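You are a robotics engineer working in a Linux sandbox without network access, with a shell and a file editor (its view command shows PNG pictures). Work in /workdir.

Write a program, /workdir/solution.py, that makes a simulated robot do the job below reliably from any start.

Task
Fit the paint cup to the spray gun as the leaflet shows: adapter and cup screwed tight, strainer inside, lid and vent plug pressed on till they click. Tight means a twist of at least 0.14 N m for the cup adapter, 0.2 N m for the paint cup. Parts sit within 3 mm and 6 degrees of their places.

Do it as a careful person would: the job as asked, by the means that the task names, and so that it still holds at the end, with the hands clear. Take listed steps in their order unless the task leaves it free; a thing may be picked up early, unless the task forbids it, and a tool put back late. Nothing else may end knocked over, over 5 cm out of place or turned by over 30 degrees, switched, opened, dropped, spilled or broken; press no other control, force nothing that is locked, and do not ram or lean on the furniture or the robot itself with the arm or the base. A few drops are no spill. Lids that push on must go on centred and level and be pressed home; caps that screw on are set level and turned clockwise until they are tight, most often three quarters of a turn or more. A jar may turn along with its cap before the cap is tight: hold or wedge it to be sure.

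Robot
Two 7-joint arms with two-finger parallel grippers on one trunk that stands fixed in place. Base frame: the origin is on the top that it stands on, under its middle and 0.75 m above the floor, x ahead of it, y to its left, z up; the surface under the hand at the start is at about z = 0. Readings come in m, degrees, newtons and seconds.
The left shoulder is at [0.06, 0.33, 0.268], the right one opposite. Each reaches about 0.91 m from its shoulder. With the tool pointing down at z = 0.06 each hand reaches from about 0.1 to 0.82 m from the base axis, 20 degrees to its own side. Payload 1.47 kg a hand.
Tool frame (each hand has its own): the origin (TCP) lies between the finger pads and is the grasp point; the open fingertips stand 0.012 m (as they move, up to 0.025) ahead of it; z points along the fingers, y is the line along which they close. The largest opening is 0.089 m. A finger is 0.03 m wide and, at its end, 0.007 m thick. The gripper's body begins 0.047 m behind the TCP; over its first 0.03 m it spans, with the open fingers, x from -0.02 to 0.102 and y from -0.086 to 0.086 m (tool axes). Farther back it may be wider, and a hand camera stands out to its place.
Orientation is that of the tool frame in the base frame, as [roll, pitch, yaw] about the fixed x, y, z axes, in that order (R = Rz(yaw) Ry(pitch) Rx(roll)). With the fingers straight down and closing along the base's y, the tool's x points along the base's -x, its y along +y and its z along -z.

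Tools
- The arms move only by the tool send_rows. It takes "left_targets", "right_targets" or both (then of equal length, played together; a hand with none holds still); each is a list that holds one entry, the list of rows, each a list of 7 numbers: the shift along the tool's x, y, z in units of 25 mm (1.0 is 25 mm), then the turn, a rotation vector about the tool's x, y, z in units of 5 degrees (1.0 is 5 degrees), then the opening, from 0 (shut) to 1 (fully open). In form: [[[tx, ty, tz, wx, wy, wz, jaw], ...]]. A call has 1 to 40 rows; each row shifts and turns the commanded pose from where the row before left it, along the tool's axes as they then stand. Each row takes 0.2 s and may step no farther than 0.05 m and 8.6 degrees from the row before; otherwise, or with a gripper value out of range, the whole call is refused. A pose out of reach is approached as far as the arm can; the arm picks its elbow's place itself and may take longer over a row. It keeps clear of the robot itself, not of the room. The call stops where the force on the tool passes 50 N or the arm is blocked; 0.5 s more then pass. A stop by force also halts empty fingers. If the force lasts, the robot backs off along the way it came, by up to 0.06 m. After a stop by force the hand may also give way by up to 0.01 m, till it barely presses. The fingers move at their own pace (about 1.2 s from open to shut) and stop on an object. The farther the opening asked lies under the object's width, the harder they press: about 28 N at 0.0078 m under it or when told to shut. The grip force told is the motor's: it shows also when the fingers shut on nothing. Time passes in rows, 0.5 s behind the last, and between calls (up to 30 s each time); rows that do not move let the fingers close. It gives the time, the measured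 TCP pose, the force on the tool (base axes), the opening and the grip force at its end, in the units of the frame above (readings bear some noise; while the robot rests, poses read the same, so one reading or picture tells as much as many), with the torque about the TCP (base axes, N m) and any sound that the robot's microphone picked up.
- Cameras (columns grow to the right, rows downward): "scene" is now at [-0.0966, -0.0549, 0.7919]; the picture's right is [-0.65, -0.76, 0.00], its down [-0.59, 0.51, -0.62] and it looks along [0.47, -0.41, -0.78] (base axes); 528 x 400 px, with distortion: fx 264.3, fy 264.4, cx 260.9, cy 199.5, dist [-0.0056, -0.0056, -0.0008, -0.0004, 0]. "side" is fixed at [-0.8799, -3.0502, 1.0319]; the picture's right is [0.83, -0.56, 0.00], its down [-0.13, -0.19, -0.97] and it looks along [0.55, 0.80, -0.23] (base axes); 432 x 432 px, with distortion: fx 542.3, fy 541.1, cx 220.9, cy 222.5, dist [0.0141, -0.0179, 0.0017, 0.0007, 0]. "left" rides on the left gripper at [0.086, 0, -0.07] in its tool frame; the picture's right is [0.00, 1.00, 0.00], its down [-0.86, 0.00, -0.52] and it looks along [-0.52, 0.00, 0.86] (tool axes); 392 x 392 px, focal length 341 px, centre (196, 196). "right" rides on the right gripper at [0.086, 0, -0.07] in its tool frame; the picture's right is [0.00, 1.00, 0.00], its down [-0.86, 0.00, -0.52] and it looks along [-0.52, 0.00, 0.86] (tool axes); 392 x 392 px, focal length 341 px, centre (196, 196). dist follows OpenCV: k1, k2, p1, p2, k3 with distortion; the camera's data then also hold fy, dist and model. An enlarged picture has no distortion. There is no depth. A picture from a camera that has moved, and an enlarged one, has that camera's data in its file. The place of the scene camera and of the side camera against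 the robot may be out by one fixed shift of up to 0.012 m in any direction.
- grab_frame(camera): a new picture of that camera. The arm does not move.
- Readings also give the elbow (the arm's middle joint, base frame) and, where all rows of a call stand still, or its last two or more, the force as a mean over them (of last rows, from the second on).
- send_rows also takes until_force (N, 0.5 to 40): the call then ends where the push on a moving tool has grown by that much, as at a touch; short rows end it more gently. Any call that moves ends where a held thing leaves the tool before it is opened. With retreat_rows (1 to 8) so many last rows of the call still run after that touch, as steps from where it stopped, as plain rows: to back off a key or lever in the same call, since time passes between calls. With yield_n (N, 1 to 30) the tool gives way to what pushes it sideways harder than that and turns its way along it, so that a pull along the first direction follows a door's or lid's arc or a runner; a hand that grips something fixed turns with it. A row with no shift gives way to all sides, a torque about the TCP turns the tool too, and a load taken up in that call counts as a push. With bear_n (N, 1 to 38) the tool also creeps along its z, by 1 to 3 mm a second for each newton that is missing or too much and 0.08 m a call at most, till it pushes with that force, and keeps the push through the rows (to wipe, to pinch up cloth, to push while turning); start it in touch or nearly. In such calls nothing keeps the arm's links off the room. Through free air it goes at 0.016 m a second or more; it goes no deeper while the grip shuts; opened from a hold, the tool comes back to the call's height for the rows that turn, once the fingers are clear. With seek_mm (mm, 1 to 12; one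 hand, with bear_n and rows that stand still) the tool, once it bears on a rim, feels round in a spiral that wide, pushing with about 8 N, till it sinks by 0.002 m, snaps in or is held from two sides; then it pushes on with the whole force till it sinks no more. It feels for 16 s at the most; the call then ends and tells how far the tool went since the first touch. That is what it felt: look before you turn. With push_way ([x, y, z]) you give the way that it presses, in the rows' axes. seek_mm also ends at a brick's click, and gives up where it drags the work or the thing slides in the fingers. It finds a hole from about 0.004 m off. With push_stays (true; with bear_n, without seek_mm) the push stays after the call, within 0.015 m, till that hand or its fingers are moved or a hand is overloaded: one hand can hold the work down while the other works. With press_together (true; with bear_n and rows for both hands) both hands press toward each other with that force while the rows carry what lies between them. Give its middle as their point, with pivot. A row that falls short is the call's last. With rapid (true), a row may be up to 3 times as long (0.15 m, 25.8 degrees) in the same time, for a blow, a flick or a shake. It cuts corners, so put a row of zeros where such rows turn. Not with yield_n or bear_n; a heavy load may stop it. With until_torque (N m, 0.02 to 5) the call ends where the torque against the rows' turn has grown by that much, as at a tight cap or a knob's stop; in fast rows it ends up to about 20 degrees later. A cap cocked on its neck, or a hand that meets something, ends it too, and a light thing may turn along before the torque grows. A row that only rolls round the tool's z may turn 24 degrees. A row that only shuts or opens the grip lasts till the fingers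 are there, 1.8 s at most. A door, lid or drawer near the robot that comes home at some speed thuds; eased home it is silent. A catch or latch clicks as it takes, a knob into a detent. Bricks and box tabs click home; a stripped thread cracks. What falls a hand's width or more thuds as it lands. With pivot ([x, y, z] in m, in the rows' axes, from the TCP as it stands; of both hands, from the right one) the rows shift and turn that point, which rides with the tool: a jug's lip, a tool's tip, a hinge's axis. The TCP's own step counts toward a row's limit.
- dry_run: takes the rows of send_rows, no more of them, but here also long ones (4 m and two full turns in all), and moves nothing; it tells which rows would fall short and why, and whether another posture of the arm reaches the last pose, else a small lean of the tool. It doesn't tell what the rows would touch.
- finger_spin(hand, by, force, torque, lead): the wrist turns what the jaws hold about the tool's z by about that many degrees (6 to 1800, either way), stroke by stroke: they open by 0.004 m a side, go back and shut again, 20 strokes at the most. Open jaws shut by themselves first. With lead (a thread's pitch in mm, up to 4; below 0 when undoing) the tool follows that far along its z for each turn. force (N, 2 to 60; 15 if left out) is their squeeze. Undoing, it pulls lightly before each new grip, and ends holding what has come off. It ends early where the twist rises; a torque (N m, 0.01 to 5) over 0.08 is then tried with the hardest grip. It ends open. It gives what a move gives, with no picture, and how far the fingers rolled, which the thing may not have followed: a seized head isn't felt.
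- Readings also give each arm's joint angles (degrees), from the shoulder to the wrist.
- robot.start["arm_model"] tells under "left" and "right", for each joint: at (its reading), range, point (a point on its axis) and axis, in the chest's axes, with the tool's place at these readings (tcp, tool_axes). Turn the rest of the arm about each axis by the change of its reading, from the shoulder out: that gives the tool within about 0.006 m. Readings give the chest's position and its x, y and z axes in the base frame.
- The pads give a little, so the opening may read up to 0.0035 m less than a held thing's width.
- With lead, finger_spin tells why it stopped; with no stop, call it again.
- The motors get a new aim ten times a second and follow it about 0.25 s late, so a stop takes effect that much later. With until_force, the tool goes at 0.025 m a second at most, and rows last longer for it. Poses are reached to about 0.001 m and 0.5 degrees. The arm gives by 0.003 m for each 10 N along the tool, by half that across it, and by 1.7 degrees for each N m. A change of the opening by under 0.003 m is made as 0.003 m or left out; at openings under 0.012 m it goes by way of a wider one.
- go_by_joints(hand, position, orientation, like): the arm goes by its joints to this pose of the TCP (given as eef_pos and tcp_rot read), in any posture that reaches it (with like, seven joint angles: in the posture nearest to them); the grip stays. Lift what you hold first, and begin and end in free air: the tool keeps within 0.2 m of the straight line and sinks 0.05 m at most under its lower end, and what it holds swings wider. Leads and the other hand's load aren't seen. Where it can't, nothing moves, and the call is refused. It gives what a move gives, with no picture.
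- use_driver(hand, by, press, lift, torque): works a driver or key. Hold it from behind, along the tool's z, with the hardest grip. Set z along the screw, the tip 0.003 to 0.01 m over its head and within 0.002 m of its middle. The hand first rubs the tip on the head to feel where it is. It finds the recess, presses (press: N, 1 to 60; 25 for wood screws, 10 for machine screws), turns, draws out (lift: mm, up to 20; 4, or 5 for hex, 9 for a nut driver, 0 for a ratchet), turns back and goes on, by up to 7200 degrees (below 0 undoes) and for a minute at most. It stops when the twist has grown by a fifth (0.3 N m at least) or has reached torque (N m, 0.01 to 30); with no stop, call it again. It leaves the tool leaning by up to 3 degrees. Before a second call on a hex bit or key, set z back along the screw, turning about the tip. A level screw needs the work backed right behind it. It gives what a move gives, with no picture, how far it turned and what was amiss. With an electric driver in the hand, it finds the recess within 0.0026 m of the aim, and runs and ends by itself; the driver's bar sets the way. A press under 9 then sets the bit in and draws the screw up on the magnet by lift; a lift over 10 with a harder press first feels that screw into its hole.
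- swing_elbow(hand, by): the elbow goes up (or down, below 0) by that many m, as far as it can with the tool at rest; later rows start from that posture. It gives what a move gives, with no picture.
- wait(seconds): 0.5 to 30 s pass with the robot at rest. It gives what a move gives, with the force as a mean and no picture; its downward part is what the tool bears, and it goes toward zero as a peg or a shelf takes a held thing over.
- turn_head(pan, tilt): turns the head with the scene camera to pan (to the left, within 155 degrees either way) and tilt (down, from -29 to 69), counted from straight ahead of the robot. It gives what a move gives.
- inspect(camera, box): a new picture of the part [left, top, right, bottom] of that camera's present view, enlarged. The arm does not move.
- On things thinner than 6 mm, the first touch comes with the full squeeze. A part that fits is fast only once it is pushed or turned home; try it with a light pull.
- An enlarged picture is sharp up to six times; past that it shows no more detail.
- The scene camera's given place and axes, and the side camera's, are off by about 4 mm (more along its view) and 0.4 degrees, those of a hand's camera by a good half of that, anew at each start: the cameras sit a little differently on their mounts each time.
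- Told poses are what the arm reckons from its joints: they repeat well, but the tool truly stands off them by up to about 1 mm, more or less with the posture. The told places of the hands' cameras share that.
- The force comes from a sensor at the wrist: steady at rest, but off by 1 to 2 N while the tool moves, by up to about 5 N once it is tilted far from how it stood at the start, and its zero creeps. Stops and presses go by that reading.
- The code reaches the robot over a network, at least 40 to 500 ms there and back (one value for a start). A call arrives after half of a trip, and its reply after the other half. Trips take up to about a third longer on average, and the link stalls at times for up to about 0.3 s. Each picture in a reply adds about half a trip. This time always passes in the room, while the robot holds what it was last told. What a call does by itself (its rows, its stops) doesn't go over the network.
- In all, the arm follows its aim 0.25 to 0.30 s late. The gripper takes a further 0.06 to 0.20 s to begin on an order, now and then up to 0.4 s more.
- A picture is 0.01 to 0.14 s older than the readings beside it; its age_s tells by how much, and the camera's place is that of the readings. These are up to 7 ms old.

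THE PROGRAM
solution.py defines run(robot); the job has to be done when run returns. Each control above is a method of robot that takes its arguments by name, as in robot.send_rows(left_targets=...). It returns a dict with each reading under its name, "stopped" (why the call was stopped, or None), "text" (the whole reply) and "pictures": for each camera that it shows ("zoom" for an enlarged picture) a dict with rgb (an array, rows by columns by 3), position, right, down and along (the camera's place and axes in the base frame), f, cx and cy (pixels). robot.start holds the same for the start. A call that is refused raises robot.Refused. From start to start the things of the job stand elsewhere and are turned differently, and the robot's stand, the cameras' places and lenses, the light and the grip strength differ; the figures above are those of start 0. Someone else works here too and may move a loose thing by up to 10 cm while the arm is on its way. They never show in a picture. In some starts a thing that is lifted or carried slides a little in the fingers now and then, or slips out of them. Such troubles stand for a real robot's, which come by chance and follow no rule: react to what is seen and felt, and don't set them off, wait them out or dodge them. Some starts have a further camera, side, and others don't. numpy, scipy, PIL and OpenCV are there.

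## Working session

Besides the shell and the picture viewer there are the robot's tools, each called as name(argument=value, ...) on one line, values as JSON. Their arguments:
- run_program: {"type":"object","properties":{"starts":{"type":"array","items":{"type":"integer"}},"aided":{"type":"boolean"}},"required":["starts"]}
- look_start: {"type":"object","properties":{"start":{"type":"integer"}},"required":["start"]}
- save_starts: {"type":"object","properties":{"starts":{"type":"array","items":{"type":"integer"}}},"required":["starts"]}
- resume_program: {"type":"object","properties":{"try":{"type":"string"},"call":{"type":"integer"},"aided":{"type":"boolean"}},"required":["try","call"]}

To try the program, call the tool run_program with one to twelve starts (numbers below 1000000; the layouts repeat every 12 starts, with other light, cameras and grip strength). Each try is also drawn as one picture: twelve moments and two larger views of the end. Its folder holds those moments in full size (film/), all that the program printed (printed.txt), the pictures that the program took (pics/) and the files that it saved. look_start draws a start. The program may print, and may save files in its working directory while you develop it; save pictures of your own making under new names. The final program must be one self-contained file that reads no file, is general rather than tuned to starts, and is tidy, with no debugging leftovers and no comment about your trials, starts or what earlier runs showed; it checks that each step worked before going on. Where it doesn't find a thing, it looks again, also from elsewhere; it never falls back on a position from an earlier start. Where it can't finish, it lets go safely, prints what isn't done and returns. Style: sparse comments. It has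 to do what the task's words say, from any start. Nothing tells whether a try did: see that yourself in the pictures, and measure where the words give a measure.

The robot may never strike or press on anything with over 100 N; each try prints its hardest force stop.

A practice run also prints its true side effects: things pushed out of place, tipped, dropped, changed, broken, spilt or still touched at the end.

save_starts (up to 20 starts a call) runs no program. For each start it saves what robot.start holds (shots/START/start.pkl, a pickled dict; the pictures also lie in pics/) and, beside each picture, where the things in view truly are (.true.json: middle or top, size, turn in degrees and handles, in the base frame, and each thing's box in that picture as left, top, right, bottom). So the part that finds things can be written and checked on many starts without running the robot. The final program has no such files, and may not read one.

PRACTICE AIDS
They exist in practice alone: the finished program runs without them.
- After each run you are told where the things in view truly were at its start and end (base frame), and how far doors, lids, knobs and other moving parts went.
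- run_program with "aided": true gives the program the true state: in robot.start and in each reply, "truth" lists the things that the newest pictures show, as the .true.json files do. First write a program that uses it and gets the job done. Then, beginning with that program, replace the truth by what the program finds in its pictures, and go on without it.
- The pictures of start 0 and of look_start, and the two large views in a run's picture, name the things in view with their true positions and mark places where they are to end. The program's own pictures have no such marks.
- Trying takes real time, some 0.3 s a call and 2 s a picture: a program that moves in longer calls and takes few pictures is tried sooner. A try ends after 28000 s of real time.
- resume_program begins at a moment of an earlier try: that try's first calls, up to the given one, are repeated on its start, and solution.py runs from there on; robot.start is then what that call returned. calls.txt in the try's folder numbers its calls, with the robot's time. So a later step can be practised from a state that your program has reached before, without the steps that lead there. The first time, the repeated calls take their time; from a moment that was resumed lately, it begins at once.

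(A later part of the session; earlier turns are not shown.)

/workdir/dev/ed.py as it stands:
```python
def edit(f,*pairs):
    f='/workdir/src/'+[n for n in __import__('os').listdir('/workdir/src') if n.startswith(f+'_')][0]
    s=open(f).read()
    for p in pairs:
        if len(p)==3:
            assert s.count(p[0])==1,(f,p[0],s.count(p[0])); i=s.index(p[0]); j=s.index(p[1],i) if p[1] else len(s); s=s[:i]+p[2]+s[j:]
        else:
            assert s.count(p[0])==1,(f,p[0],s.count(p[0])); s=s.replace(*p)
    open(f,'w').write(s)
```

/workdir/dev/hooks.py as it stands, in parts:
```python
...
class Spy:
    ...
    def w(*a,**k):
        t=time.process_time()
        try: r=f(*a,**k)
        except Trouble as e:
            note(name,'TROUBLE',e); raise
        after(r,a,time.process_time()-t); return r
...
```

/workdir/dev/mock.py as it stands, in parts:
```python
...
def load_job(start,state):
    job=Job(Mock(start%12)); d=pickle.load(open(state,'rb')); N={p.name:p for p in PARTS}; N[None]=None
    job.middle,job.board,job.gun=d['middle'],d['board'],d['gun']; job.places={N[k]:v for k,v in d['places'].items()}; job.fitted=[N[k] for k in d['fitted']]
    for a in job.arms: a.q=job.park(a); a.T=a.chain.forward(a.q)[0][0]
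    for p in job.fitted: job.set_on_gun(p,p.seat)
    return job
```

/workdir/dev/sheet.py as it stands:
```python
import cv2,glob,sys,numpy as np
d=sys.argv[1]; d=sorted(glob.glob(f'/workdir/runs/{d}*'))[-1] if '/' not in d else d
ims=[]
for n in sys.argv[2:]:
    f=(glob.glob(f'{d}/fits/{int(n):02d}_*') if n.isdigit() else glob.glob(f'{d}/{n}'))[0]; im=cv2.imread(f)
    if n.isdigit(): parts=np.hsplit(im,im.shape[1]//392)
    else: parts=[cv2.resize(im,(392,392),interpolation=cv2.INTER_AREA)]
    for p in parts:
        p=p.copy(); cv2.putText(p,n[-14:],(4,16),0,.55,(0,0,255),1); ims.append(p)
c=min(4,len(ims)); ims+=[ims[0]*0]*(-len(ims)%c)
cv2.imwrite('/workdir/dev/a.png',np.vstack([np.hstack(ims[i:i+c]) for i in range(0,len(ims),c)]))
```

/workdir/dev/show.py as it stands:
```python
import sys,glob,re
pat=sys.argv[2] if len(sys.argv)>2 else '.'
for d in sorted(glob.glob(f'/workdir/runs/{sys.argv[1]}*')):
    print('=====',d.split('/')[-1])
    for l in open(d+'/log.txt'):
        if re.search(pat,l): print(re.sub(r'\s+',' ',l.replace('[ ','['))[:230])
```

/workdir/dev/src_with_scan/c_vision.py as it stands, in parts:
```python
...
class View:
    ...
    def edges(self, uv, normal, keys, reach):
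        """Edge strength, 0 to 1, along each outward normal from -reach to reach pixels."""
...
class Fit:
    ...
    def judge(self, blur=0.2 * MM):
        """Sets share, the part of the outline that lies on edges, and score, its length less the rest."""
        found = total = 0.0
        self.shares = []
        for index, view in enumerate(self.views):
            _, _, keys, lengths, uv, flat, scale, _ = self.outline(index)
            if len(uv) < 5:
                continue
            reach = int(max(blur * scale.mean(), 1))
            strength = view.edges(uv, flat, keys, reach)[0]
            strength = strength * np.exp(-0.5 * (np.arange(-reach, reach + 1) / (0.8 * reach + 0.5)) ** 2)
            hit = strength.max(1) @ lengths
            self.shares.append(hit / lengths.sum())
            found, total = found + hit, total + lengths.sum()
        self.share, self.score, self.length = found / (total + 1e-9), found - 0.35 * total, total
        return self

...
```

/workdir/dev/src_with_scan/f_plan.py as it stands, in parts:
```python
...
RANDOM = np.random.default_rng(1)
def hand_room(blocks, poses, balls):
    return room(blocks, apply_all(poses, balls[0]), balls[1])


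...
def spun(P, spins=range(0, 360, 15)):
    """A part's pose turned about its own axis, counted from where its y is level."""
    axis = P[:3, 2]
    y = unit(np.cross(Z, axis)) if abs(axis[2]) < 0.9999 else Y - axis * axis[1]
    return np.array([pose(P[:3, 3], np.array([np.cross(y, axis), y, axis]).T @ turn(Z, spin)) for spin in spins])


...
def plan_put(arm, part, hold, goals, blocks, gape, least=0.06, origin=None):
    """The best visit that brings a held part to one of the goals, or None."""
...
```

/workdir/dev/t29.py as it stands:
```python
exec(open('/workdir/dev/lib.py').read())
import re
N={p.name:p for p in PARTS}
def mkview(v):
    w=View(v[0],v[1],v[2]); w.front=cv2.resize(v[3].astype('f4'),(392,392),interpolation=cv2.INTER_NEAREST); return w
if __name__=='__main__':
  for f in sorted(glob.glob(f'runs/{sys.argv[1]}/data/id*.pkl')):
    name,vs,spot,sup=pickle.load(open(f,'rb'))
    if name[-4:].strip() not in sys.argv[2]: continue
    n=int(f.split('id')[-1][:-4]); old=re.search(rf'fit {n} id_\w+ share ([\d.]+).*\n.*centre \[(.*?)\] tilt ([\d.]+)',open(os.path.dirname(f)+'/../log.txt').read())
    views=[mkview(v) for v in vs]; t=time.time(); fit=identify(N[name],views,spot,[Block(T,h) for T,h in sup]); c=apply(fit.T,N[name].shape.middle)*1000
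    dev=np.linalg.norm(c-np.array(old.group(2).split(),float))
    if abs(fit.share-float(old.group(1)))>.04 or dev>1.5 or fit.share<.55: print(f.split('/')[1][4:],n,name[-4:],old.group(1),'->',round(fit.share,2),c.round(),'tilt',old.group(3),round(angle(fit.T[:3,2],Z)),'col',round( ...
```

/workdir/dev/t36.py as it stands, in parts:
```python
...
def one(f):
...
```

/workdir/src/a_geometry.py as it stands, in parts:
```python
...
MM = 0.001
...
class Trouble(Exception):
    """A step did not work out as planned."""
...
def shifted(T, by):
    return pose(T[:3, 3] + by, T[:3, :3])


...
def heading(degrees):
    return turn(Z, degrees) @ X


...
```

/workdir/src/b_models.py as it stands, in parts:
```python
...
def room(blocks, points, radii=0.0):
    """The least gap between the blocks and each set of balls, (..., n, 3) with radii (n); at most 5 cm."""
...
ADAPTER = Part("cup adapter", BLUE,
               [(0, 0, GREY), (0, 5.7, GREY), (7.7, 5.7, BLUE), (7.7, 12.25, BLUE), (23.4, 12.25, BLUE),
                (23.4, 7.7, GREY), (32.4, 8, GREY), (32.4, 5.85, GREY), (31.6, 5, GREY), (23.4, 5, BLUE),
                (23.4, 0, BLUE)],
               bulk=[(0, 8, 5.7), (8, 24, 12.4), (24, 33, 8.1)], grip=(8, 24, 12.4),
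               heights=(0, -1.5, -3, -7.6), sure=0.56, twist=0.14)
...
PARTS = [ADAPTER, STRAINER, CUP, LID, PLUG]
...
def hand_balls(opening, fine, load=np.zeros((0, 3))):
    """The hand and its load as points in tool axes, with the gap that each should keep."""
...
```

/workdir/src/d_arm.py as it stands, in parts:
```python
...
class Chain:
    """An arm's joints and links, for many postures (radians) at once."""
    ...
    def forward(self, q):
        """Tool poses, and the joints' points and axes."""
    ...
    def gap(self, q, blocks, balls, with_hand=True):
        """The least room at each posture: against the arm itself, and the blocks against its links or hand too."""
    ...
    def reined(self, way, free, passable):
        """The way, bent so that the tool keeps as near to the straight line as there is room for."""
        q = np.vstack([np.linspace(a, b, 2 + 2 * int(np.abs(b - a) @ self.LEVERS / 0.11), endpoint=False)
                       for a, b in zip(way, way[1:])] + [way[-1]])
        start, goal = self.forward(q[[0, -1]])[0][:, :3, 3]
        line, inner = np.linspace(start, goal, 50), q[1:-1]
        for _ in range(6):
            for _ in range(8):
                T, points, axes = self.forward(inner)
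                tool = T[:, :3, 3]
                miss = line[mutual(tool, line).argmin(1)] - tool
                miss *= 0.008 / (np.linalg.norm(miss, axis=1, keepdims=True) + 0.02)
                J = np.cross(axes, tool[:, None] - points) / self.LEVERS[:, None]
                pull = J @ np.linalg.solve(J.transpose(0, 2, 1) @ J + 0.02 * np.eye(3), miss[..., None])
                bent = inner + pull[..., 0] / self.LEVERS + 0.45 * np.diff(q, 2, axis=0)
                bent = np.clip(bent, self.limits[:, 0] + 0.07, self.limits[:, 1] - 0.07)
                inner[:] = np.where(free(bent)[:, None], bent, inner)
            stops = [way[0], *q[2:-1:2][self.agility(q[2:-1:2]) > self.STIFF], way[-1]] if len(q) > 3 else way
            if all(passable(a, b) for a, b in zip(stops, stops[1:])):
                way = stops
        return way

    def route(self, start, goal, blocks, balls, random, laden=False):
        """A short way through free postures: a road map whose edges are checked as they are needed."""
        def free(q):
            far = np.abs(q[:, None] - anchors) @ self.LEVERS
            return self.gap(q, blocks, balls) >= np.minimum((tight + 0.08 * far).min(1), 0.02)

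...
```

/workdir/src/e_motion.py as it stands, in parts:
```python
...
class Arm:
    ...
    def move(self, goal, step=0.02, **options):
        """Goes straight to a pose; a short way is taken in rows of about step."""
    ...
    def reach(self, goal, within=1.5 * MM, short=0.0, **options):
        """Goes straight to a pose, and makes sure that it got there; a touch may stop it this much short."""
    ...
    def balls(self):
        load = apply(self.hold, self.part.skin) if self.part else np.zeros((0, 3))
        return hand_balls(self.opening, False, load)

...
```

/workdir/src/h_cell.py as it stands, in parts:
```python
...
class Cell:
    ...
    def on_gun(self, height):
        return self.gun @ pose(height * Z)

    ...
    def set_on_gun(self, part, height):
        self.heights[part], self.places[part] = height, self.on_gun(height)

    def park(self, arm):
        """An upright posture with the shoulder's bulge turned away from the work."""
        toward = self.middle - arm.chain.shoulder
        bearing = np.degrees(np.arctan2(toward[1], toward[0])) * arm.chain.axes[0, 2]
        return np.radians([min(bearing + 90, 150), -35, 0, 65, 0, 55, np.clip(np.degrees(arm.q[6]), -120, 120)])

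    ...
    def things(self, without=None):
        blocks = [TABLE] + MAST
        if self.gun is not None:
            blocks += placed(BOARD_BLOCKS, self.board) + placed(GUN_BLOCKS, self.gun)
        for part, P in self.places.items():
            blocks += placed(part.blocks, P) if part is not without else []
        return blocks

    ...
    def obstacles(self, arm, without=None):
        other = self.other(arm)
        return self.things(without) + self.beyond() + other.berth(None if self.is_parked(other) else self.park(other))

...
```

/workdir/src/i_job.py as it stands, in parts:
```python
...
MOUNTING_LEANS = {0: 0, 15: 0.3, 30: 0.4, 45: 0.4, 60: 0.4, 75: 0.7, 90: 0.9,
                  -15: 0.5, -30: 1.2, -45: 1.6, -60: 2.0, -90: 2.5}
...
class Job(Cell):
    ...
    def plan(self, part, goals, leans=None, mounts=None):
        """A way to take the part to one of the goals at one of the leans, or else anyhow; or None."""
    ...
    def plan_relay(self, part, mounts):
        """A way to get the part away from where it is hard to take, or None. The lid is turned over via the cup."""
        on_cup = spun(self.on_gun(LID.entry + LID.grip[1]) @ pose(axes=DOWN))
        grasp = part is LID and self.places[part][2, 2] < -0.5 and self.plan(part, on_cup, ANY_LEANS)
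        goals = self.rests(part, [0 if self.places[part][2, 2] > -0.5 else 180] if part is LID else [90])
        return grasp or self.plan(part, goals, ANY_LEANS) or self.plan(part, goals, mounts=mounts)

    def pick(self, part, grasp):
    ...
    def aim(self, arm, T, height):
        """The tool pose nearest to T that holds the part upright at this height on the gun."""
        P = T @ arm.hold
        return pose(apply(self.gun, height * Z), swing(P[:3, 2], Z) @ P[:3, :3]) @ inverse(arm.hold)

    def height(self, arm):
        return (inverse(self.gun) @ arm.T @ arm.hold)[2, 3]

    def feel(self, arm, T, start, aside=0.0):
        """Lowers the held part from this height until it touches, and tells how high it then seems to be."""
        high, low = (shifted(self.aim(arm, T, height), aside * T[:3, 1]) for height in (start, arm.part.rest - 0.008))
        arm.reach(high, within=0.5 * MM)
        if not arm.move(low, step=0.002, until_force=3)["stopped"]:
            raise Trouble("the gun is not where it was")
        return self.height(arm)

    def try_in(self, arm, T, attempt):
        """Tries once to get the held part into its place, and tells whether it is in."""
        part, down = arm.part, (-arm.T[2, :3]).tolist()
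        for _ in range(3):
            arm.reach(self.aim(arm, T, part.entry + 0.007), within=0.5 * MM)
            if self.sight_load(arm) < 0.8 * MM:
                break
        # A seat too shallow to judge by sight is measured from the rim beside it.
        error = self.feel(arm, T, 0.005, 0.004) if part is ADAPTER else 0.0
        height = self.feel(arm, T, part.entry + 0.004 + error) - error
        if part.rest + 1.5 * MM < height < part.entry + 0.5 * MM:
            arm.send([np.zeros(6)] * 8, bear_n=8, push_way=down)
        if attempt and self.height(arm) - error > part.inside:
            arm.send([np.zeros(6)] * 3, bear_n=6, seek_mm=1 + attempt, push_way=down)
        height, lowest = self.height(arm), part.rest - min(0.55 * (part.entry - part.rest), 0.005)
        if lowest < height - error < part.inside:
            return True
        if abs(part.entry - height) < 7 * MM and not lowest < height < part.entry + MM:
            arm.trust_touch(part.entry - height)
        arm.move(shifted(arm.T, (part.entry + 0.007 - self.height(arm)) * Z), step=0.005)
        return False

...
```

```bash
cd /workdir && export OMP_NUM_THREADS=1 && cat > dev/t56.py <<'E'
# carries: reined vs plain
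import sys; A=sys.argv[1:]; sys.argv=['x','']
exec(open('/workdir/dev/t28.py').read())
def stats(job,arm,w):
    q=np.vstack([np.linspace(a,b,12) for a,b in zip(w,w[1:])]); p=arm.chain.forward(q)[0][:,:3,3]*1000
    r=np.linalg.norm(p[:,:2]-job.middle[:2]*1000,axis=1); L=np.abs(np.diff(w,axis=0))@Chain.LEVERS
    return f'r{r.max():.0f} z{p[:,2].max():.0f} L{np.linalg.norm(np.diff(p,axis=0),axis=1).sum():.0f} J{L.sum():.1f} n{np.ceil(L/.14).sum():.0f} gap{arm.chain.gap(q,job.obstacles(arm),arm.balls()).min()*1000:.0f}'
def carry(job,part):
    for k in range(3):
        m=spun(job.on_gun(part.rest)); g=job.plan(part,m,MOUNTING_LEANS)
        r=None if g and (g.cost<6.5 or k) else job.plan_relay(part,m)
        if not(g and (not r or g.cost<r.cost+2.5)): g=r
        if not g: print('NONE'); return
        arm=g.pick.arm; job.places.pop(part); arm.q=g.pick.q; arm.part,arm.hold=part,g.hold; arm.opening=part.width
        put=plan_put(arm,part,g.hold,g.goals,job.obstacles(arm),part.width+.01,part.entry-part.rest+.05 if g.goals is m else .06)
        try:
            st=RANDOM.bit_generator.state; w=arm.chain.route(arm.q,put.q,job.obstacles(arm),arm.balls(),RANDOM); RANDOM.bit_generator.state=st; t=time.time()
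            w2=arm.chain.route(arm.q,put.q,job.obstacles(arm),arm.balls(),RANDOM,True)
            print(part.name[-4:],arm.side[0],g.lean[0],stats(job,arm,w),'->',stats(job,arm,w2),f'{time.time()-t:.1f}s',flush=True)
        except Trouble as e: print('TROUBLE',e)
        arm.part=None
        for a in job.arms: a.q=job.park(a)
        if g.goals is m: return
        job.places[part]=put.T@g.hold
for run in A[1:]:
    n=int(run.split('start')[1]); st=sorted(glob.glob(f'runs/{run}/s[0-9]*.pkl'),key=lambda s:int(s.split('/s')[-1][:-4]))[0]
    job=load_job(n,st); print('==',run)
    for k,part in enumerate(PARTS):
        if str(k) in A[0]: carry(job,part)
        job.fitted.append(part); job.set_on_gun(part,part.seat)
E
(python dev/t56.py 034 036_start{36,37,38,39,40,41} > dev/o1.txt 2>&1 &  python dev/t56.py 034 036_start{42,43,44,45,46,47} > dev/o2.txt 2>&1; wait); cat dev/o1.txt dev/o2.txt
```

```text
== 036_start36
pter l 90 r118 z243 L238 J1.6 n13 gap14 -> r118 z243 L238 J1.6 n13 gap14 1.4s
 lid r 15 r157 z354 L390 J1.5 n12 gap16 -> r157 z354 L390 J1.5 n12 gap16 0.8s
plug l 15 r87 z475 L344 J1.0 n8 gap16 -> r87 z475 L344 J1.0 n8 gap16 0.6s
== 036_start37
pter l 75 r188 z248 L356 J1.2 n10 gap23 -> r188 z248 L356 J1.2 n10 gap23 0.8s
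 lid r 45 r245 z352 L496 J1.6 n13 gap27 -> r245 z352 L496 J1.6 n13 gap27 1.5s
plug l 30.718231624549123 r234 z353 L774 J1.4 n13 gap4 -> r234 z353 L774 J1.4 n13 gap4 5.7s
plug l 90 r244 z360 L434 J1.1 n10 gap23 -> r244 z360 L434 J1.1 n10 gap23 1.3s
== 036_start38
pter r 60 r249 z254 L396 J1.5 n12 gap18 -> r249 z254 L396 J1.5 n12 gap18 0.7s
 lid r 30 r126 z355 L331 J0.9 n8 gap14 -> r126 z355 L331 J0.9 n8 gap14 0.9s
plug r 150 r228 z120 L185 J0.6 n6 gap16 -> r228 z120 L185 J0.6 n6 gap16 0.8s
plug l 90 r215 z408 L531 J1.3 n11 gap20 -> r215 z408 L531 J1.3 n11 gap20 1.2s
== 036_start39
pter r 60 r131 z254 L212 J0.8 n7 gap15 -> r131 z254 L212 J0.8 n7 gap15 0.5s
 lid r 60 r157 z352 L411 J1.2 n10 gap20 -> r157 z352 L411 J1.2 n10 gap20 1.2s
plug l 90 r112 z360 L444 J1.1 n9 gap29 -> r112 z360 L444 J1.1 n9 gap29 1.1s
== 036_start40
pter r 60 r193 z262 L317 J1.7 n14 gap35 -> r193 z262 L317 J1.7 n14 gap35 1.1s
 lid r -30 r228 z368 L648 J2.0 n16 gap24 -> r163 z355 L452 J1.6 n20 gap23 1.6s
plug l 3.239374061625024 r212 z339 L725 J1.7 n15 gap18 -> r212 z339 L725 J1.7 n15 gap18 2.2s
plug l 90 r245 z414 L593 J1.2 n10 gap40 -> r245 z414 L593 J1.2 n10 gap40 1.3s
== 036_start41
pter r 90 r205 z314 L579 J2.7 n21 gap37 -> r205 z314 L579 J2.7 n21 gap37 1.9s
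 lid r 45 r229 z353 L479 J1.4 n11 gap23 -> r210 z353 L422 J1.4 n14 gap20 1.5s
plug l 90 r135 z360 L294 J1.6 n13 gap19 -> r135 z360 L294 J1.6 n13 gap19 1.1s
== 036_start42
pter r 0 r144 z267 L209 J0.7 n6 gap17 -> r144 z267 L209 J0.7 n6 gap17 0.4s
 lid r 30 r171 z355 L467 J1.4 n12 gap16 -> r171 z355 L467 J1.4 n12 gap16 1.0s
plug l 15 r87 z371 L172 J0.8 n6 gap18 -> r87 z371 L170 J0.8 n8 gap18 1.1s
== 036_start43
pter l 23.174700280359957 r231 z308 L529 J1.3 n11 gap18 -> r231 z308 L529 J1.3 n11 gap18 1.2s
pter r 90 r230 z351 L642 J2.5 n19 gap33 -> r230 z351 L642 J2.5 n19 gap33 2.0s
 lid r 0 r348 z451 L847 J2.5 n18 gap19 -> r305 z432 L744 J2.7 n26 gap19 1.1s
plug r 75 r192 z368 L357 J1.0 n7 gap25 -> r192 z368 L357 J1.0 n7 gap25 1.1s
== 036_start44
pter l 90 r209 z255 L430 J1.7 n14 gap21 -> r209 z255 L430 J1.7 n14 gap21 0.9s
 lid l 0 r166 z352 L465 J1.9 n17 gap16 -> r166 z352 L465 J1.9 n17 gap16 2.4s
plug r -1.7224011784372402 r229 z335 L615 J2.2 n17 gap11 -> r229 z335 L615 J2.2 n17 gap11 1.3s
plug r 90 r304 z386 L686 J2.6 n21 gap23 -> r304 z386 L686 J2.6 n21 gap23 1.9s
== 036_start45
pter l -105 r269 z287 L432 J1.0 n9 gap14 -> r269 z287 L432 J1.0 n9 gap14 1.0s
pter l 90 r207 z257 L319 J1.1 n9 gap31 -> r207 z257 L319 J1.1 n9 gap31 0.9s
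 lid r 30 r171 z355 L401 J1.1 n9 gap25 -> r171 z355 L401 J1.1 n9 gap25 1.1s
plug l 90 r217 z167 L214 J0.8 n7 gap14 -> r217 z167 L214 J0.8 n7 gap14 0.7s
plug l 90 r225 z360 L387 J1.3 n11 gap18 -> r225 z360 L387 J1.3 n11 gap18 1.2s
== 036_start46
pter r -120 r380 z584 L1686 J4.3 n35 gap26 -> r323 z524 L1414 J4.0 n44 gap22 17.3s
pter l 90 r179 z333 L468 J2.1 n18 gap30 -> r179 z333 L468 J2.1 n18 gap30 1.6s
 lid r -30.98923642476243 r143 z369 L398 J1.4 n12 gap14 -> r143 z369 L398 J1.4 n12 gap14 2.2s
plug l -3.784049444532251 r224 z260 L738 J1.8 n14 gap14 -> r224 z260 L738 J1.8 n14 gap14 2.9s
plug r 90 r258 z437 L527 J1.6 n13 gap46 -> r230 z375 L390 J1.6 n17 gap29 1.6s
== 036_start47
pter l 90 r256 z187 L368 J1.4 n11 gap19 -> r256 z187 L368 J1.4 n11 gap19 0.8s
pter l 90 r247 z255 L302 J2.0 n16 gap15 -> r247 z255 L302 J2.0 n16 gap15 0.9s
 lid r 0 r295 z483 L877 J2.4 n19 gap27 -> r218 z433 L644 J3.1 n32 gap20 2.4s
plug r -30 r211 z93 L121 J0.6 n5 gap28 -> r211 z89 L113 J0.6 n6 gap28 0.6s
plug r 90 r212 z360 L406 J1.6 n13 gap21 -> r212 z360 L380 J1.5 n16 gap22 1.8s
```

```bash
cd /workdir && export OMP_NUM_THREADS=1 && python - <<'E'
exec(open('dev/ed.py').read())
edit('d',("free(bent)[:, None]","free(bent, 5 * MM)[:, None]"),("        def free(q):","        def free(q, spare=0.0):"),
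("return self.gap(q, blocks, balls) >= np.minimum","return self.gap(q, blocks, balls) - spare >= np.minimum"))
E
(python dev/t56.py 034 036_start{37,38,40,41} > dev/o1.txt 2>&1 &  python dev/t56.py 034 036_start{43,44,46,47} > dev/o2.txt 2>&1; wait); cat dev/o1.txt dev/o2.txt
```

```text
== 036_start37
pter l 75 r179 z248 L318 J1.2 n11 gap21 -> r179 z248 L318 J1.2 n11 gap21 1.2s
 lid r 45 r203 z353 L451 J1.4 n11 gap29 -> r203 z353 L451 J1.4 n11 gap29 1.4s
plug l 18.77049538638077 r231 z383 L800 J1.9 n18 gap8 -> r231 z383 L800 J1.9 n18 gap8 2.9s
plug l 90 r300 z360 L519 J1.0 n8 gap23 -> r227 z360 L352 J0.9 n11 gap23 1.3s
== 036_start38
pter r 60 r232 z254 L341 J1.1 n9 gap18 -> r156 z254 L210 J1.0 n11 gap18 1.2s
 lid r 30 r158 z361 L401 J1.2 n10 gap17 -> r120 z355 L312 J1.0 n12 gap17 1.3s
plug r 75 r397 z471 L1106 J2.3 n20 gap16 -> r255 z174 L492 J2.4 n26 gap16 3.6s
plug r 90 r300 z360 L561 J1.5 n13 gap29 -> r195 z360 L364 J1.3 n15 gap22 2.0s
== 036_start40
pter r 60 r190 z258 L287 J1.2 n10 gap32 -> r159 z258 L246 J1.2 n13 gap25 1.4s
 lid r -30 r136 z355 L453 J1.0 n9 gap21 -> r136 z355 L453 J1.0 n9 gap21 0.7s
plug l 17.933452497172475 r218 z375 L486 J1.1 n9 gap12 -> r218 z273 L307 J1.0 n11 gap12 1.4s
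plug l 90 r231 z360 L470 J0.9 n8 gap28 -> r231 z360 L401 J0.9 n9 gap20 1.1s
== 036_start41
pter r 90 r196 z330 L580 J1.8 n15 gap30 -> r196 z276 L469 J1.6 n18 gap21 2.2s
 lid r 45 r263 z353 L504 J1.7 n13 gap23 -> r213 z353 L415 J1.7 n18 gap22 1.8s
plug l 90 r135 z360 L304 J2.0 n15 gap19 -> r135 z360 L290 J1.8 n20 gap19 2.1s
== 036_start43
pter l 20.015825406329757 r215 z174 L276 J0.9 n7 gap18 -> r215 z132 L213 J0.9 n9 gap18 1.2s
pter l 90 r258 z257 L488 J1.5 n12 gap24 -> r238 z257 L503 J1.5 n16 gap22 1.9s
 lid r 0 r362 z412 L845 J2.8 n20 gap26 -> r270 z355 L679 J3.6 n37 gap23 2.6s
plug r 75 r206 z368 L394 J1.0 n8 gap20 -> r206 z368 L394 J1.0 n8 gap20 1.2s
== 036_start44
pter l 90 r203 z265 L347 J2.0 n16 gap25 -> r203 z255 L299 J2.0 n20 gap25 2.2s
 lid l 0 r161 z357 L506 J1.7 n14 gap17 -> r161 z352 L423 J1.7 n16 gap17 3.6s
plug r -4.903671749091981 r200 z356 L845 J1.9 n15 gap16 -> r186 z343 L717 J1.7 n21 gap16 4.2s
plug l 90 r185 z360 L493 J2.0 n16 gap28 -> r185 z360 L431 J1.9 n20 gap25 2.6s
== 036_start46
TROUBLE no free way for the arm
pter l 90 r179 z257 L335 J1.9 n15 gap21 -> r179 z257 L266 J1.9 n19 gap21 2.3s
 lid l -27.89110803463675 r175 z378 L479 J1.9 n16 gap11 -> r172 z353 L461 J1.9 n19 gap11 3.6s
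plug l -4.538841979767244 r384 z495 L1113 J2.6 n20 gap12 -> r320 z324 L783 J2.7 n27 gap12 3.6s
plug r 90 r188 z392 L416 J1.1 n9 gap29 -> r188 z360 L337 J1.1 n12 gap21 1.5s
== 036_start47
pter l 90 r222 z99 L189 J1.0 n8 gap20 -> r222 z99 L152 J1.0 n10 gap20 1.1s
pter l 75 r219 z269 L394 J1.1 n9 gap35 -> r209 z248 L255 J1.0 n11 gap23 1.4s
 lid r 0 r271 z495 L957 J2.5 n21 gap19 -> r204 z424 L622 J3.4 n32 gap19 2.8s
plug r -30 r231 z92 L164 J0.7 n6 gap28 -> r231 z89 L163 J0.7 n7 gap28 0.7s
plug r 90 r233 z360 L542 J1.9 n16 gap21 -> r233 z360 L527 J2.1 n20 gap21 2.2s
```

```bash
cd /workdir && python - <<'E'
exec(open('dev/ed.py').read())
edit('i',("    def feel(self, arm, T, start, aside=0.0):","    def try_in(",'''    def feel(self, arm, T, start, aside=np.zeros(3)):
        """Lowers the held part from this height until it touches, and tells how high it then seems to be."""
        high, low = (shifted(self.aim(arm, T, height), aside) for height in (start, arm.part.rest - 0.008))
        arm.reach(high, within=0.5 * MM)
        if not arm.move(low, step=0.002, until_force=3)["stopped"]:
            raise Trouble("the gun is not where it was")
        return self.height(arm)

    def feel_rim(self, arm, T):
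        """How high the held part seems to be when it stands on the inlet's rim, on the side with most room."""
        asides = [0.006 * heading(a) for a in range(0, 360, 15)]
        poses = np.array([shifted(self.aim(arm, T, -MM), aside) for aside in asides])
        gaps = hand_room(self.things(), poses, hand_balls(arm.opening, True))
        return self.feel(arm, T, 0.006, asides[gaps.argmax()]) if gaps.max() > 0 else 0.0

'''),
("self.feel(arm, T, 0.005, 0.004) if part is ADAPTER","self.feel_rim(arm, T) if part is ADAPTER"))
E
python dev/show.py 036_start46 "." | cut -c1-200 | sed -n '/fasten paint cup/,/fasten cup lid/p' | grep -v "colour\|board\|gun (" | head -70
```

```text
[481 987s] == done fasten paint cup 
[481 987s] saved s481.pkl 
[481 988s] grasp None 0.6s 
[481 988s] grasp None 0.2s 
[481 1002s] rescue (np.float64(3.13), 'right', (np.float64(-28.4031888539093), np.float64(-97.20342669339342)), np.float64(0.066), '[ 87.16 -227.16 30.98] z[-0.05 -0.47 -0.88]') 13.5s 
[492 1019s] fit 50 <genexpr> share 0.78 [0.78] [ 86.66 -228.28 6.65] z[-0.03 -0.2 0.98] moved [-0.48 0.49 0.03] [-1.32 -0.29 -0.65] 
[492 1019s] fit 51 <genexpr> share 0.64 [0.64] [ 86.27 -230.58 17.8 ] z[0.03 0.19 -0.98] moved [-0.46 0.36 -0.1 ] [-1.48 -0.29 -0.67] 
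[503 1032s] fit 52 held share 0.76 [0.76] [ 90.91 -195.18 67.66] z[-0.04 -0.2 0.98] moved [0.04 0.13 -0.13] [0. 0.32 -0.04] 
[503 1032s] == done pick cup lid 
[508 1043s] joint miss [-6.84 0.13 7. -0.04 0. -0.09 0.21] 
[510 1046s] fit 53 held share 0.78 [0.78] [180.72 -43.56 327.96] z[0. -0. 1.] moved [-0.22 -0.01 -0.07] [0.01 0.05 -0.07] 
[510 1046s] vantage [0. 0. 35.] 
[511 1048s] joint miss [-6.92 -0.02 7.01 -0.1 0.06 -0.09 0.23] 
[513 1050s] fit 54 sight_stack share 0.73 [0.73] [180.37 -44.09 176.47] z[-0. -0. 1.] moved [-0.3 0.31 0.47] [0.03 -0. -0. ] 
[514 1051s] fit 55 held_slid share 0.67 [0.67] [181.3 -42.74 337.31] z[-0.08 -0.09 0.99] moved [0.18 0.04 -6. ] [0.07 6.66 -0.01] 
[517 1057s] fit 56 held share 0.66 [0.66] [180.6 -44.35 328.31] z[-0. -0. 1.] moved [0.09 -0.03 -0.02] [-0. 0.08 -0.03] 
[517 1057s] vantage [19.32 5.16 60. ] 
[520 1061s] fit 57 sight_stack share 0.78 [0.78] [180.69 -44.57 176.27] z[0. -0. 1.] moved [0.37 -0.42 0.27] [0. 0.04 -0. ] 
[521 1063s] fit 58 held share 0.68 [0.68] [200.01 -38.92 355.88] z[-0. 0. 1.] moved [0.02 -0.03 -0.02] [0. 0.02 0.02] 
[526 1075s] fit 59 held_slid share 0.73 [0.73] [180.31 -44.64 289.29] z[0.05 0.01 1. ] moved [-0.04 0. -6.1 ] [-0.07 -3.02 -0. ] 
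[531 1086s] fit 60 held_slid share 0.61 [0.61] [181.09 -44.32 283.53] z[0.01 0. 1. ] moved [0.83 0.01 -1.69] [-0.28 -0.25 -0. ] 
[534 1095s] fit 61 held share 0.57 [0.57] [180.89 -44.41 282.9 ] z[0. -0.01 1. ] moved [0.31 0.01 0. ] [-0.01 0.14 -0.1 ] 
[538 1105s] send_rows heard snap 
[538 1105s] touch {} load [ 0.43 0.06 104.6 ] F [1.2 1.5 -2.9] M [-0.01 -0.04 -0.02] 
[538 1105s] trust_touch -4.5983562080561535 
[539 1107s] send_rows heard pop 
[544 1116s] fit 62 held_slid share 0.90 [0.9] [182.01 -44.36 273.12] z[-0.01 -0.01 1. ] moved [1.57 0.02 8.48] [0.36 0.67 -0. ] 
[549 1124s] fit 63 held_slid share 0.76 [0.76] [180.04 -44.74 293.64] z[-0. -0.01 1. ] moved [-0.93 -0.02 -11.58] [0.12 0.12 -0. ] 
[552 1132s] fit 64 held share 0.59 [0.59] [180.49 -44.41 284.33] z[0.01 -0. 1. ] moved [-1.15 0.04 0.02] [-0.01 -0.3 -0.13] 
[556 1142s] touch {} load [-0.05 0.01 104.99] F [-0.6 0.8 1. ] M [0. 0.02 -0.02] 
[557 1177s] touch {'bear_n': 6, 'seek_mm': 2} load [ 0.65 -0.6 104.98] F [0.6 3.6 6.1] M [0.05 0.06 -0.02] 
[557 1177s] text: time: 1081.9 | the right tool went since the first touch: [-0.0005, -0.0008, 0.0] 
[557 1177s] trust_touch -4.9753091177615065 
[563 1188s] fit 65 held_slid share 0.89 [0.89] [182.13 -44.77 275.68] z[-0.01 0. 1. ] moved [1.15 -0.26 7.35] [0.03 0.41 -0. ] 
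[567 1195s] fit 66 held_slid share 0.72 [0.72] [179.98 -44.4 294.39] z[-0.01 -0. 1. ] moved [-0.58 0.04 -11.58] [-0.12 0.65 0. ] 
[571 1204s] fit 67 held_slid share 0.71 [0.71] [179.54 -45.09 283.58] z[0.01 0. 1. ] moved [-1.28 -0.01 -0.11] [0.08 -0.39 0. ] 
[574 1212s] touch {} load [ 0.12 -0.37 104.48] F [-1.5 0.1 0.6] M [-0.05 0.07 -0.01] 
[575 1225s] send_rows stopped: stopped in row 3 (right hand): it sank and bears again, or is held from two sides; the commanded pose is now t 
[575 1225s] touch {'bear_n': 6, 'seek_mm': 3} load [ 3.89 -1.31 105.51] F [-0.4 4.9 -1.7] M [0.03 0.05 -0.05] 
[575 1225s] text: time: 1108.8 | the right tool went since the first touch: [-0.0012, -0.0042, 0.0014] | stopped in row 3 (right hand): it sank and bears again, or is held from two sides; the commande
[575 1225s] trust_touch -5.507875578536881 
[580 1233s] fit 68 held_slid share 0.71 [0.71] [182. -44.5 285.13] z[-0.03 -0.01 1. ] moved [0.82 -0.01 -2.44] [0.08 1.5 -0. ] 
[585 1244s] fit 69 held share 0.72 [0.72] [181.05 -44.44 282.31] z[0. -0.01 1. ] moved [0.17 0.01 -0.02] [-0.01 0.08 -0.13] 
[588 1253s] touch {} load [ 0.11 0.55 101.14] F [-0.6 0.4 -0.6] M [-0.01 -0.01 0. ] 
[589 1265s] send_rows stopped: stopped in row 3 (right hand): it sank and bears again, or is held from two sides; the commanded pose is now t 
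[589 1265s] touch {'bear_n': 6, 'seek_mm': 4} load [ 3.14 -0.67 102.07] F [-0.6 4.9 -1.6] M [0.05 0.03 -0.04] 
[589 1265s] text: time: 1130.5 | the right tool went since the first touch: [-0.0011, -0.0032, 0.0011] | stopped in row 3 (right hand): it sank and bears again, or is held from two sides; the commande
[589 1265s] trust_touch -2.071545039362091 
[592 1270s] insert TROUBLE the cup lid does not go in 
[604 1297s] saved s604.pkl 
[608 1306s] fit 70 held_slid share 0.76 [0.76] [180.3 -45.21 318.73] z[-0.09 0.04 0.99] moved [0.65 -0.04 8.85] [0.14 5.59 -0.01] 
[612 1313s] fit 71 held share 0.65 [0.65] [179.31 -45.24 328.56] z[-0. -0. 1.] moved [0.15 -0.01 0.03] [-0. 0.2 -0.06] 
[612 1313s] vantage [-0. -0. 35.] 
[615 1317s] fit 72 sight_stack share 0.78 [0.78] [179.33 -45.14 176.21] z[-0. 0. 1.] moved [0.26 0.25 0.21] [-0.02 -0. 0. ] 
[616 1319s] fit 73 held share 0.65 [0.65] [179.29 -45.23 330.76] z[-0. -0. 1.] moved [0.01 -0.01 0.01] [-0. 0.01 -0.06] 
[622 1329s] fit 74 held share 0.68 [0.68] [179.36 -45.13 283.24] z[0.01 0. 1. ] moved [-0. -0.02 0.03] [0.02 -0.12 0.36] 
[625 1333s] touch {} load [ 0.03 0.32 100.1 ] F [-0.5 0.2 -0.9] M [0. 0.03 -0.01] 
[626 1337s] touch {'bear_n': 8} load [-0.17 0.73 93.6 ] F [0.3 0.8 -0.6] M [0.03 -0.01 -0.03] 
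[629 1340s] == done insert 
[634 1344s] fit 75 check_on_gun share 0.82 [0.82] [179.19 -45.03 268.17] z[0. 0. 1.] moved [-0.1 0.08 0.17] [-0.08 0.25 -0. ] 
[637 1350s] touch {} tip [-0.85 0.14 107.84] F [-0.8 0.1 -0.2] M [-0.03 -0.11 -0.01] 
[638 1355s] touch {'bear_n': 14} tip [-1.38 0.6 107.44] F [-3.9 -2.5 14.2] M [-0.04 0.08 -0.01] 
[644 1361s] fit 76 check_on_gun share 0.81 [0.81] [178.65 -45.45 267.77] z[0.01 0. 1. ] moved [-0.49 -0.39 0.77] [-0.28 0.63 -0. ] 
[644 1361s] == done fasten cup lid 
```

```bash
cd /workdir && python dev/show.py 036_start46 "heard|touch|== done" | cut -c1-160 | sed -n '/fasten cup lid/,$p'; grep -h "heard" runs/036*/log.txt | sed 's/.*heard//' | sort | uniq -c; for s in 36 37 38 39 40 41 42 43 44 45 47; do echo -n "$s: "; python dev/show.py 036_start$s "heard|bear_n|== done fasten" | sed -n '/fasten paint cup/,$p' | sed -E "s/.*bear_n': ([0-9]+).*/\1/; s/.*heard //; s/.*fasten /|/" | tr '\n' ' '; echo; done; python dev/sheet.py 036_start46 53 55 56 58 59 60 61 62 63 64 65 69
```

```text
[644 1361s] == done fasten cup lid 
[662 1434s] == done pick vent plug 
[673 1460s] touch {} load [118.9 113.09 -168.43] F [-1. 0.1 -0.1] M [-0.01 -0.09 -0.02] 
[676 1463s] == done lay 
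[701 1494s] == done pick vent plug 
[721 1525s] touch {} load [-0.52 -0.05 107.15] F [-0.2 0. -0.2] M [0.17 0.08 -0.07] 
[721 1525s] trust_touch -1.146054467480534 
[727 1534s] touch {} load [ 0.31 0.46 101.28] F [-1. -0.3 0.5] M [0.24 0.12 -0.15] 
[730 1538s] == done insert 
[740 1552s] touch {} tip [ 0.05 0.6 121.14] F [-0.9 -0.3 -0.3] M [0.04 -0.11 -0.01] 
[741 1556s] touch {'bear_n': 14} tip [-1.09 1.17 120.44] F [-2. -2.2 14.2] M [-0.03 -0.13 0. ] 
[742 1560s] send_rows heard snap, snap 
[742 1560s] touch {'bear_n': 22} tip [-0.51 0.56 118.24] F [-1. -4. 22.1] M [-0.1 -0.09 0.01] 
[748 1568s] == done fasten vent plug 
      1  pop
     22  snap
      1  snap, snap
      2  thud
36: |paint cup  8 14 snap  22 |cup lid  8 14 22 snap  30 |vent plug  
37: |paint cup  14 snap  22 |cup lid  8 14 22 snap  30 |vent plug  
38: |paint cup  8 14 snap  22 |cup lid  thud  thud  
39: |paint cup  snap  14 |cup lid  14 snap  22 |vent plug  
40: |paint cup  8 14 snap  22 |cup lid  14 snap  22 |vent plug  
41: |paint cup  14 snap  22 |cup lid  14 snap  22 |vent plug  
42: |paint cup  8 14 snap  22 |cup lid  8 snap  14 |vent plug  
43: |paint cup  8 snap  14 |cup lid  snap  14 |vent plug  
44: |paint cup  snap  14 |cup lid  8 snap  14 |vent plug  
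45: |paint cup  8 snap  14 |cup lid  snap  14 |vent plug  
47: |paint cup  14 snap  22 |cup lid  14 22 snap  30 |vent plug  
```

View /workdir/dev/a.png

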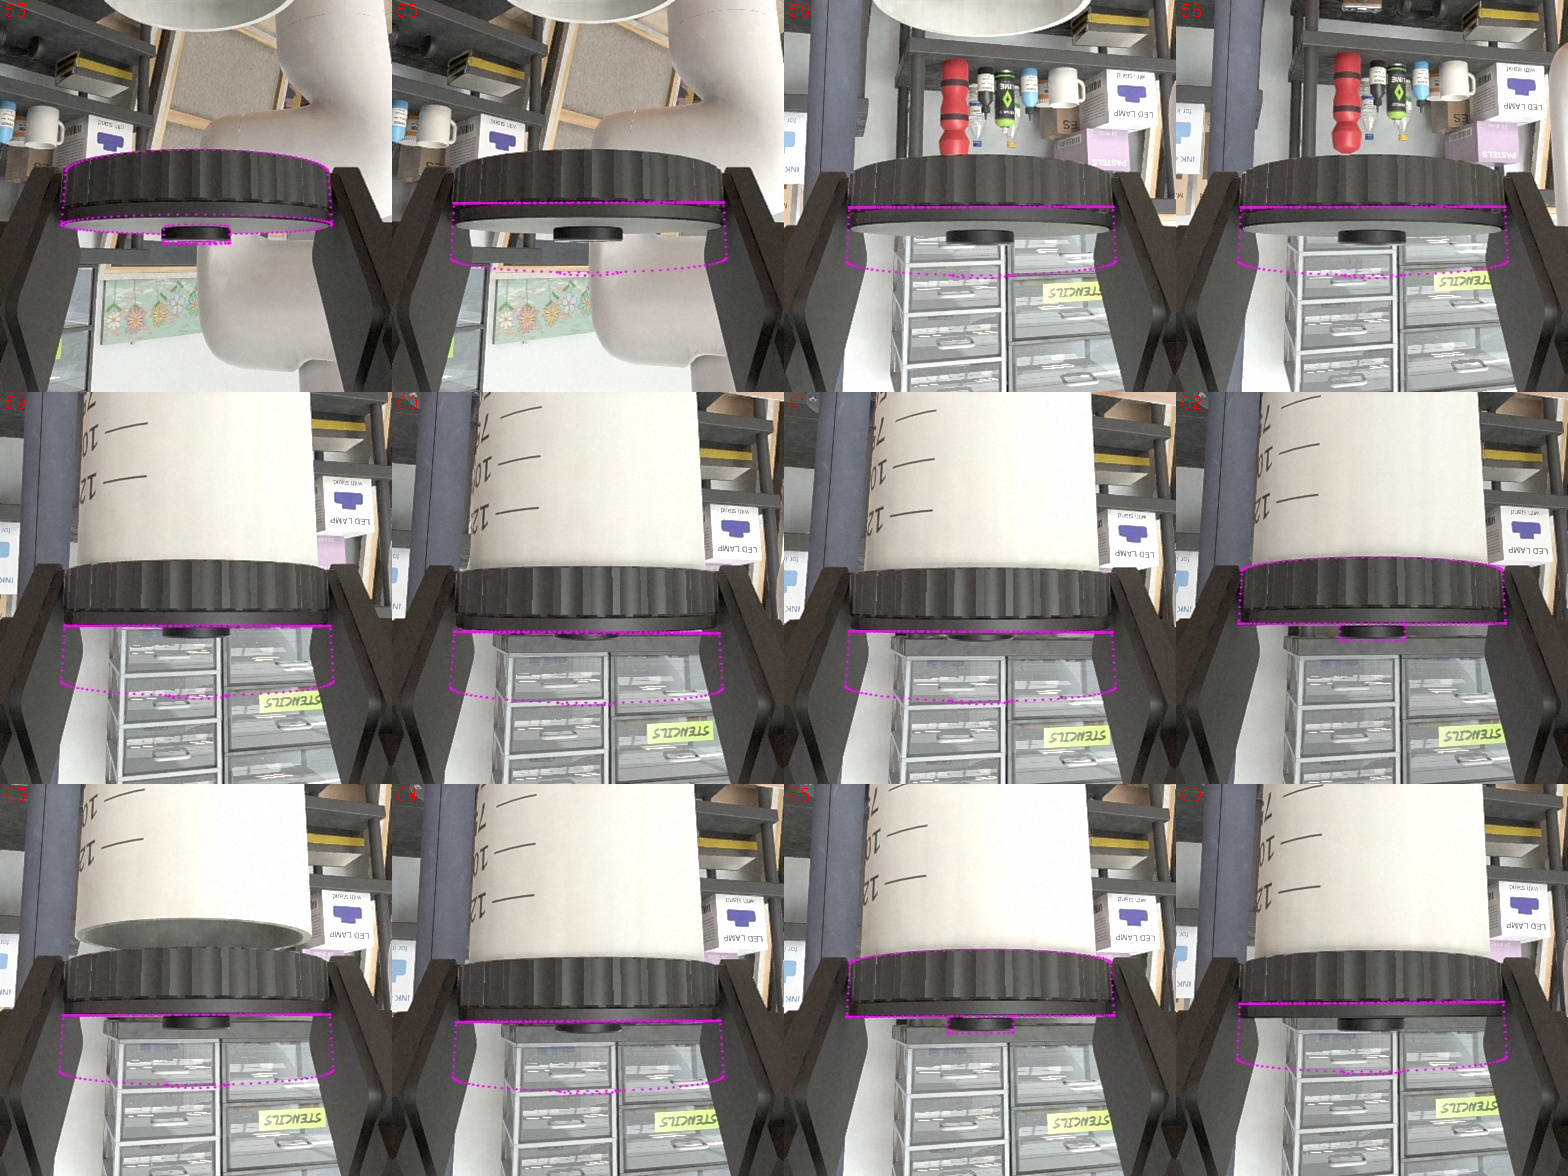

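```bash
cd /workdir && cat dev/t36.py
```

```text
# in-hand benchmark with simulated slides
exec(open('/workdir/dev/t29.py').read().split("if __name__")[0])
import multiprocessing as mp
cv2.setNumThreads(1)
for VAR in sys.argv[2:]: exec(open(f'/workdir/dev/{VAR}.py').read()); N={p.name:p for p in PARTS}
def one(f):
    d=pickle.load(open(f,'rb'))
    if d['name'] not in N or str(PARTS.index(N[d['name']])) not in sys.argv[1] or d['tag']!='sight_load' or d['name'] not in d['truth']: return
    part=N[d['name']]; m=part.shape; t=np.array(d['truth'][d['name']]['centre']); ax=d['axes']; v=mkview(d['views'][0]); P=d['fit']; tool=pose((0,0,0),ax)
    e=apply(P,m.middle)-t; u=unit(t-v.eye); P=shifted(P,-u*(e@u))
    tt=d['truth'][d['name']]['tilt']
    if part is STRAINER and (np.linalg.norm(e)>2.5*MM or abs(angle(P[:3,2],Z)-tt)>2):
        R=min((ax@turn(Y,180-l) for l in (0,15,30,45,60,75,90)),key=lambda R:abs(angle(R[:,2],Z)-tt)+.05*angle(R[:,2],P[:3,2]))
        if abs(angle(R[:,2],Z)-tt)>2: return
        P=Fit(m,[v],pose(t-R@m.middle,R),[.3*MM]*3+[.3,.3,.3],ax).refine(.6*MM).T
    elif np.linalg.norm(e)>2.5*MM or abs(angle(P[:3,2],Z)-tt)>3:
        if part is not ADAPTER: return
        P=Fit(m,[v],P,[.3*MM]*3+[.3,5,.3],ax).refine(1.5*MM).T
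    if Fit(m,[v],P,np.ones(6)).judge().length<part.width: return
    rng=np.random.default_rng(int(f[-6:-4])); g=unit(-Z+ax[:,1]*ax[2,1]); out=[]
    for k in range(3):
        sh=ax@(rng.normal(0,.4 if k==0 else 1,3)*[1,.3,1])*MM; tl=rng.normal(0,1)
        if k: sh=sh+g*rng.uniform(0,9)*MM*(rng.random()<.8); tl=rng.normal(0,6)
        c=pose(apply(P,m.middle)); Q=shifted(c@pose(axes=turn(ax[:,1],tl))@inverse(c)@P,-sh)
        fit=held_fit(m,v,Q,tool); er=(fit.T[:3,3]-P[:3,3])*1000; ec=(apply(fit.T,m.middle)-apply(P,m.middle))*1000
        out.append((np.linalg.norm(er-P[:3,2]*(er@P[:3,2])),abs(er@P[:3,2]),angle(fit.T[:3,2],P[:3,2]),fit.share,fit.prior[2]<1e5))
    return f[9:],part.name,np.array(out)
with mp.Pool(2) as pool: R=[r for r in pool.map(one,sorted(glob.glob('runs/02[02]*/data/f*.pkl'))) if r]
for n in N:
    rr=[r for r in R if r[1]==n]
    if not rr: continue
    a=np.array([r[2] for r in rr]); q=lambda x:np.quantile(x,[.5,.9,1]).round(1)
    print(n,len(a),'share',np.quantile(a[...,3],[0,.5]),'| still: lat',q(a[:,0,0]),'ax',q(a[:,0,1]),'tilt',q(a[:,0,2]),'slid%.2f'%a[:,0,4].mean(),'| slid: lat',q(a[:,1:,0]),'ax',q(a[:,1:,1]),'tilt',q(a[:,1:,2]))
    print('    ',[(r[0].replace('/data/','').replace('.pkl','')[5:],r[2][:,0].round(1).tolist()) for r in sorted(rr,key=lambda r:-r[2][:,0].max())[:4]])
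```

```bash
cd /workdir && export OMP_NUM_THREADS=1 && sed -i "s#runs/02\[02\]\*/data#runs/0[23][23]*/data#" dev/t36.py && (time python dev/t36.py 01234) 2>&1 | cut -c1-330; python - <<'E'
exec(open('dev/ed.py').read())
edit('c',("""            reach = int(max(blur * scale.mean(), 1))
            strength = view.edges(uv, flat, keys, reach)[0]
""","""            # Lines that fall together in the picture count as one.
            along, across = (np.float32(way @ uv.T - (way * uv).sum(1)[:, None]) / (size * MM * scale.mean())
                             for way, size in ((flat[:, ::-1] * [1, -1], 3), (flat, 0.5)))
            crowd = np.exp(-along ** 2 - across ** 2) @ lengths / (3 * MM * np.sqrt(np.pi))
            lengths, reach = lengths / np.maximum(crowd, 1), int(max(blur * scale.mean(), 1))
            strength = view.edges(uv, flat, keys, reach)[0]
"""))
E
(time python dev/t36.py 01234) 2>&1 | cut -c1-330
```

```text
Still running in the background as job /tmp/bash_jobs.1000/8e8ec5bebd4e (pid 11176).
```

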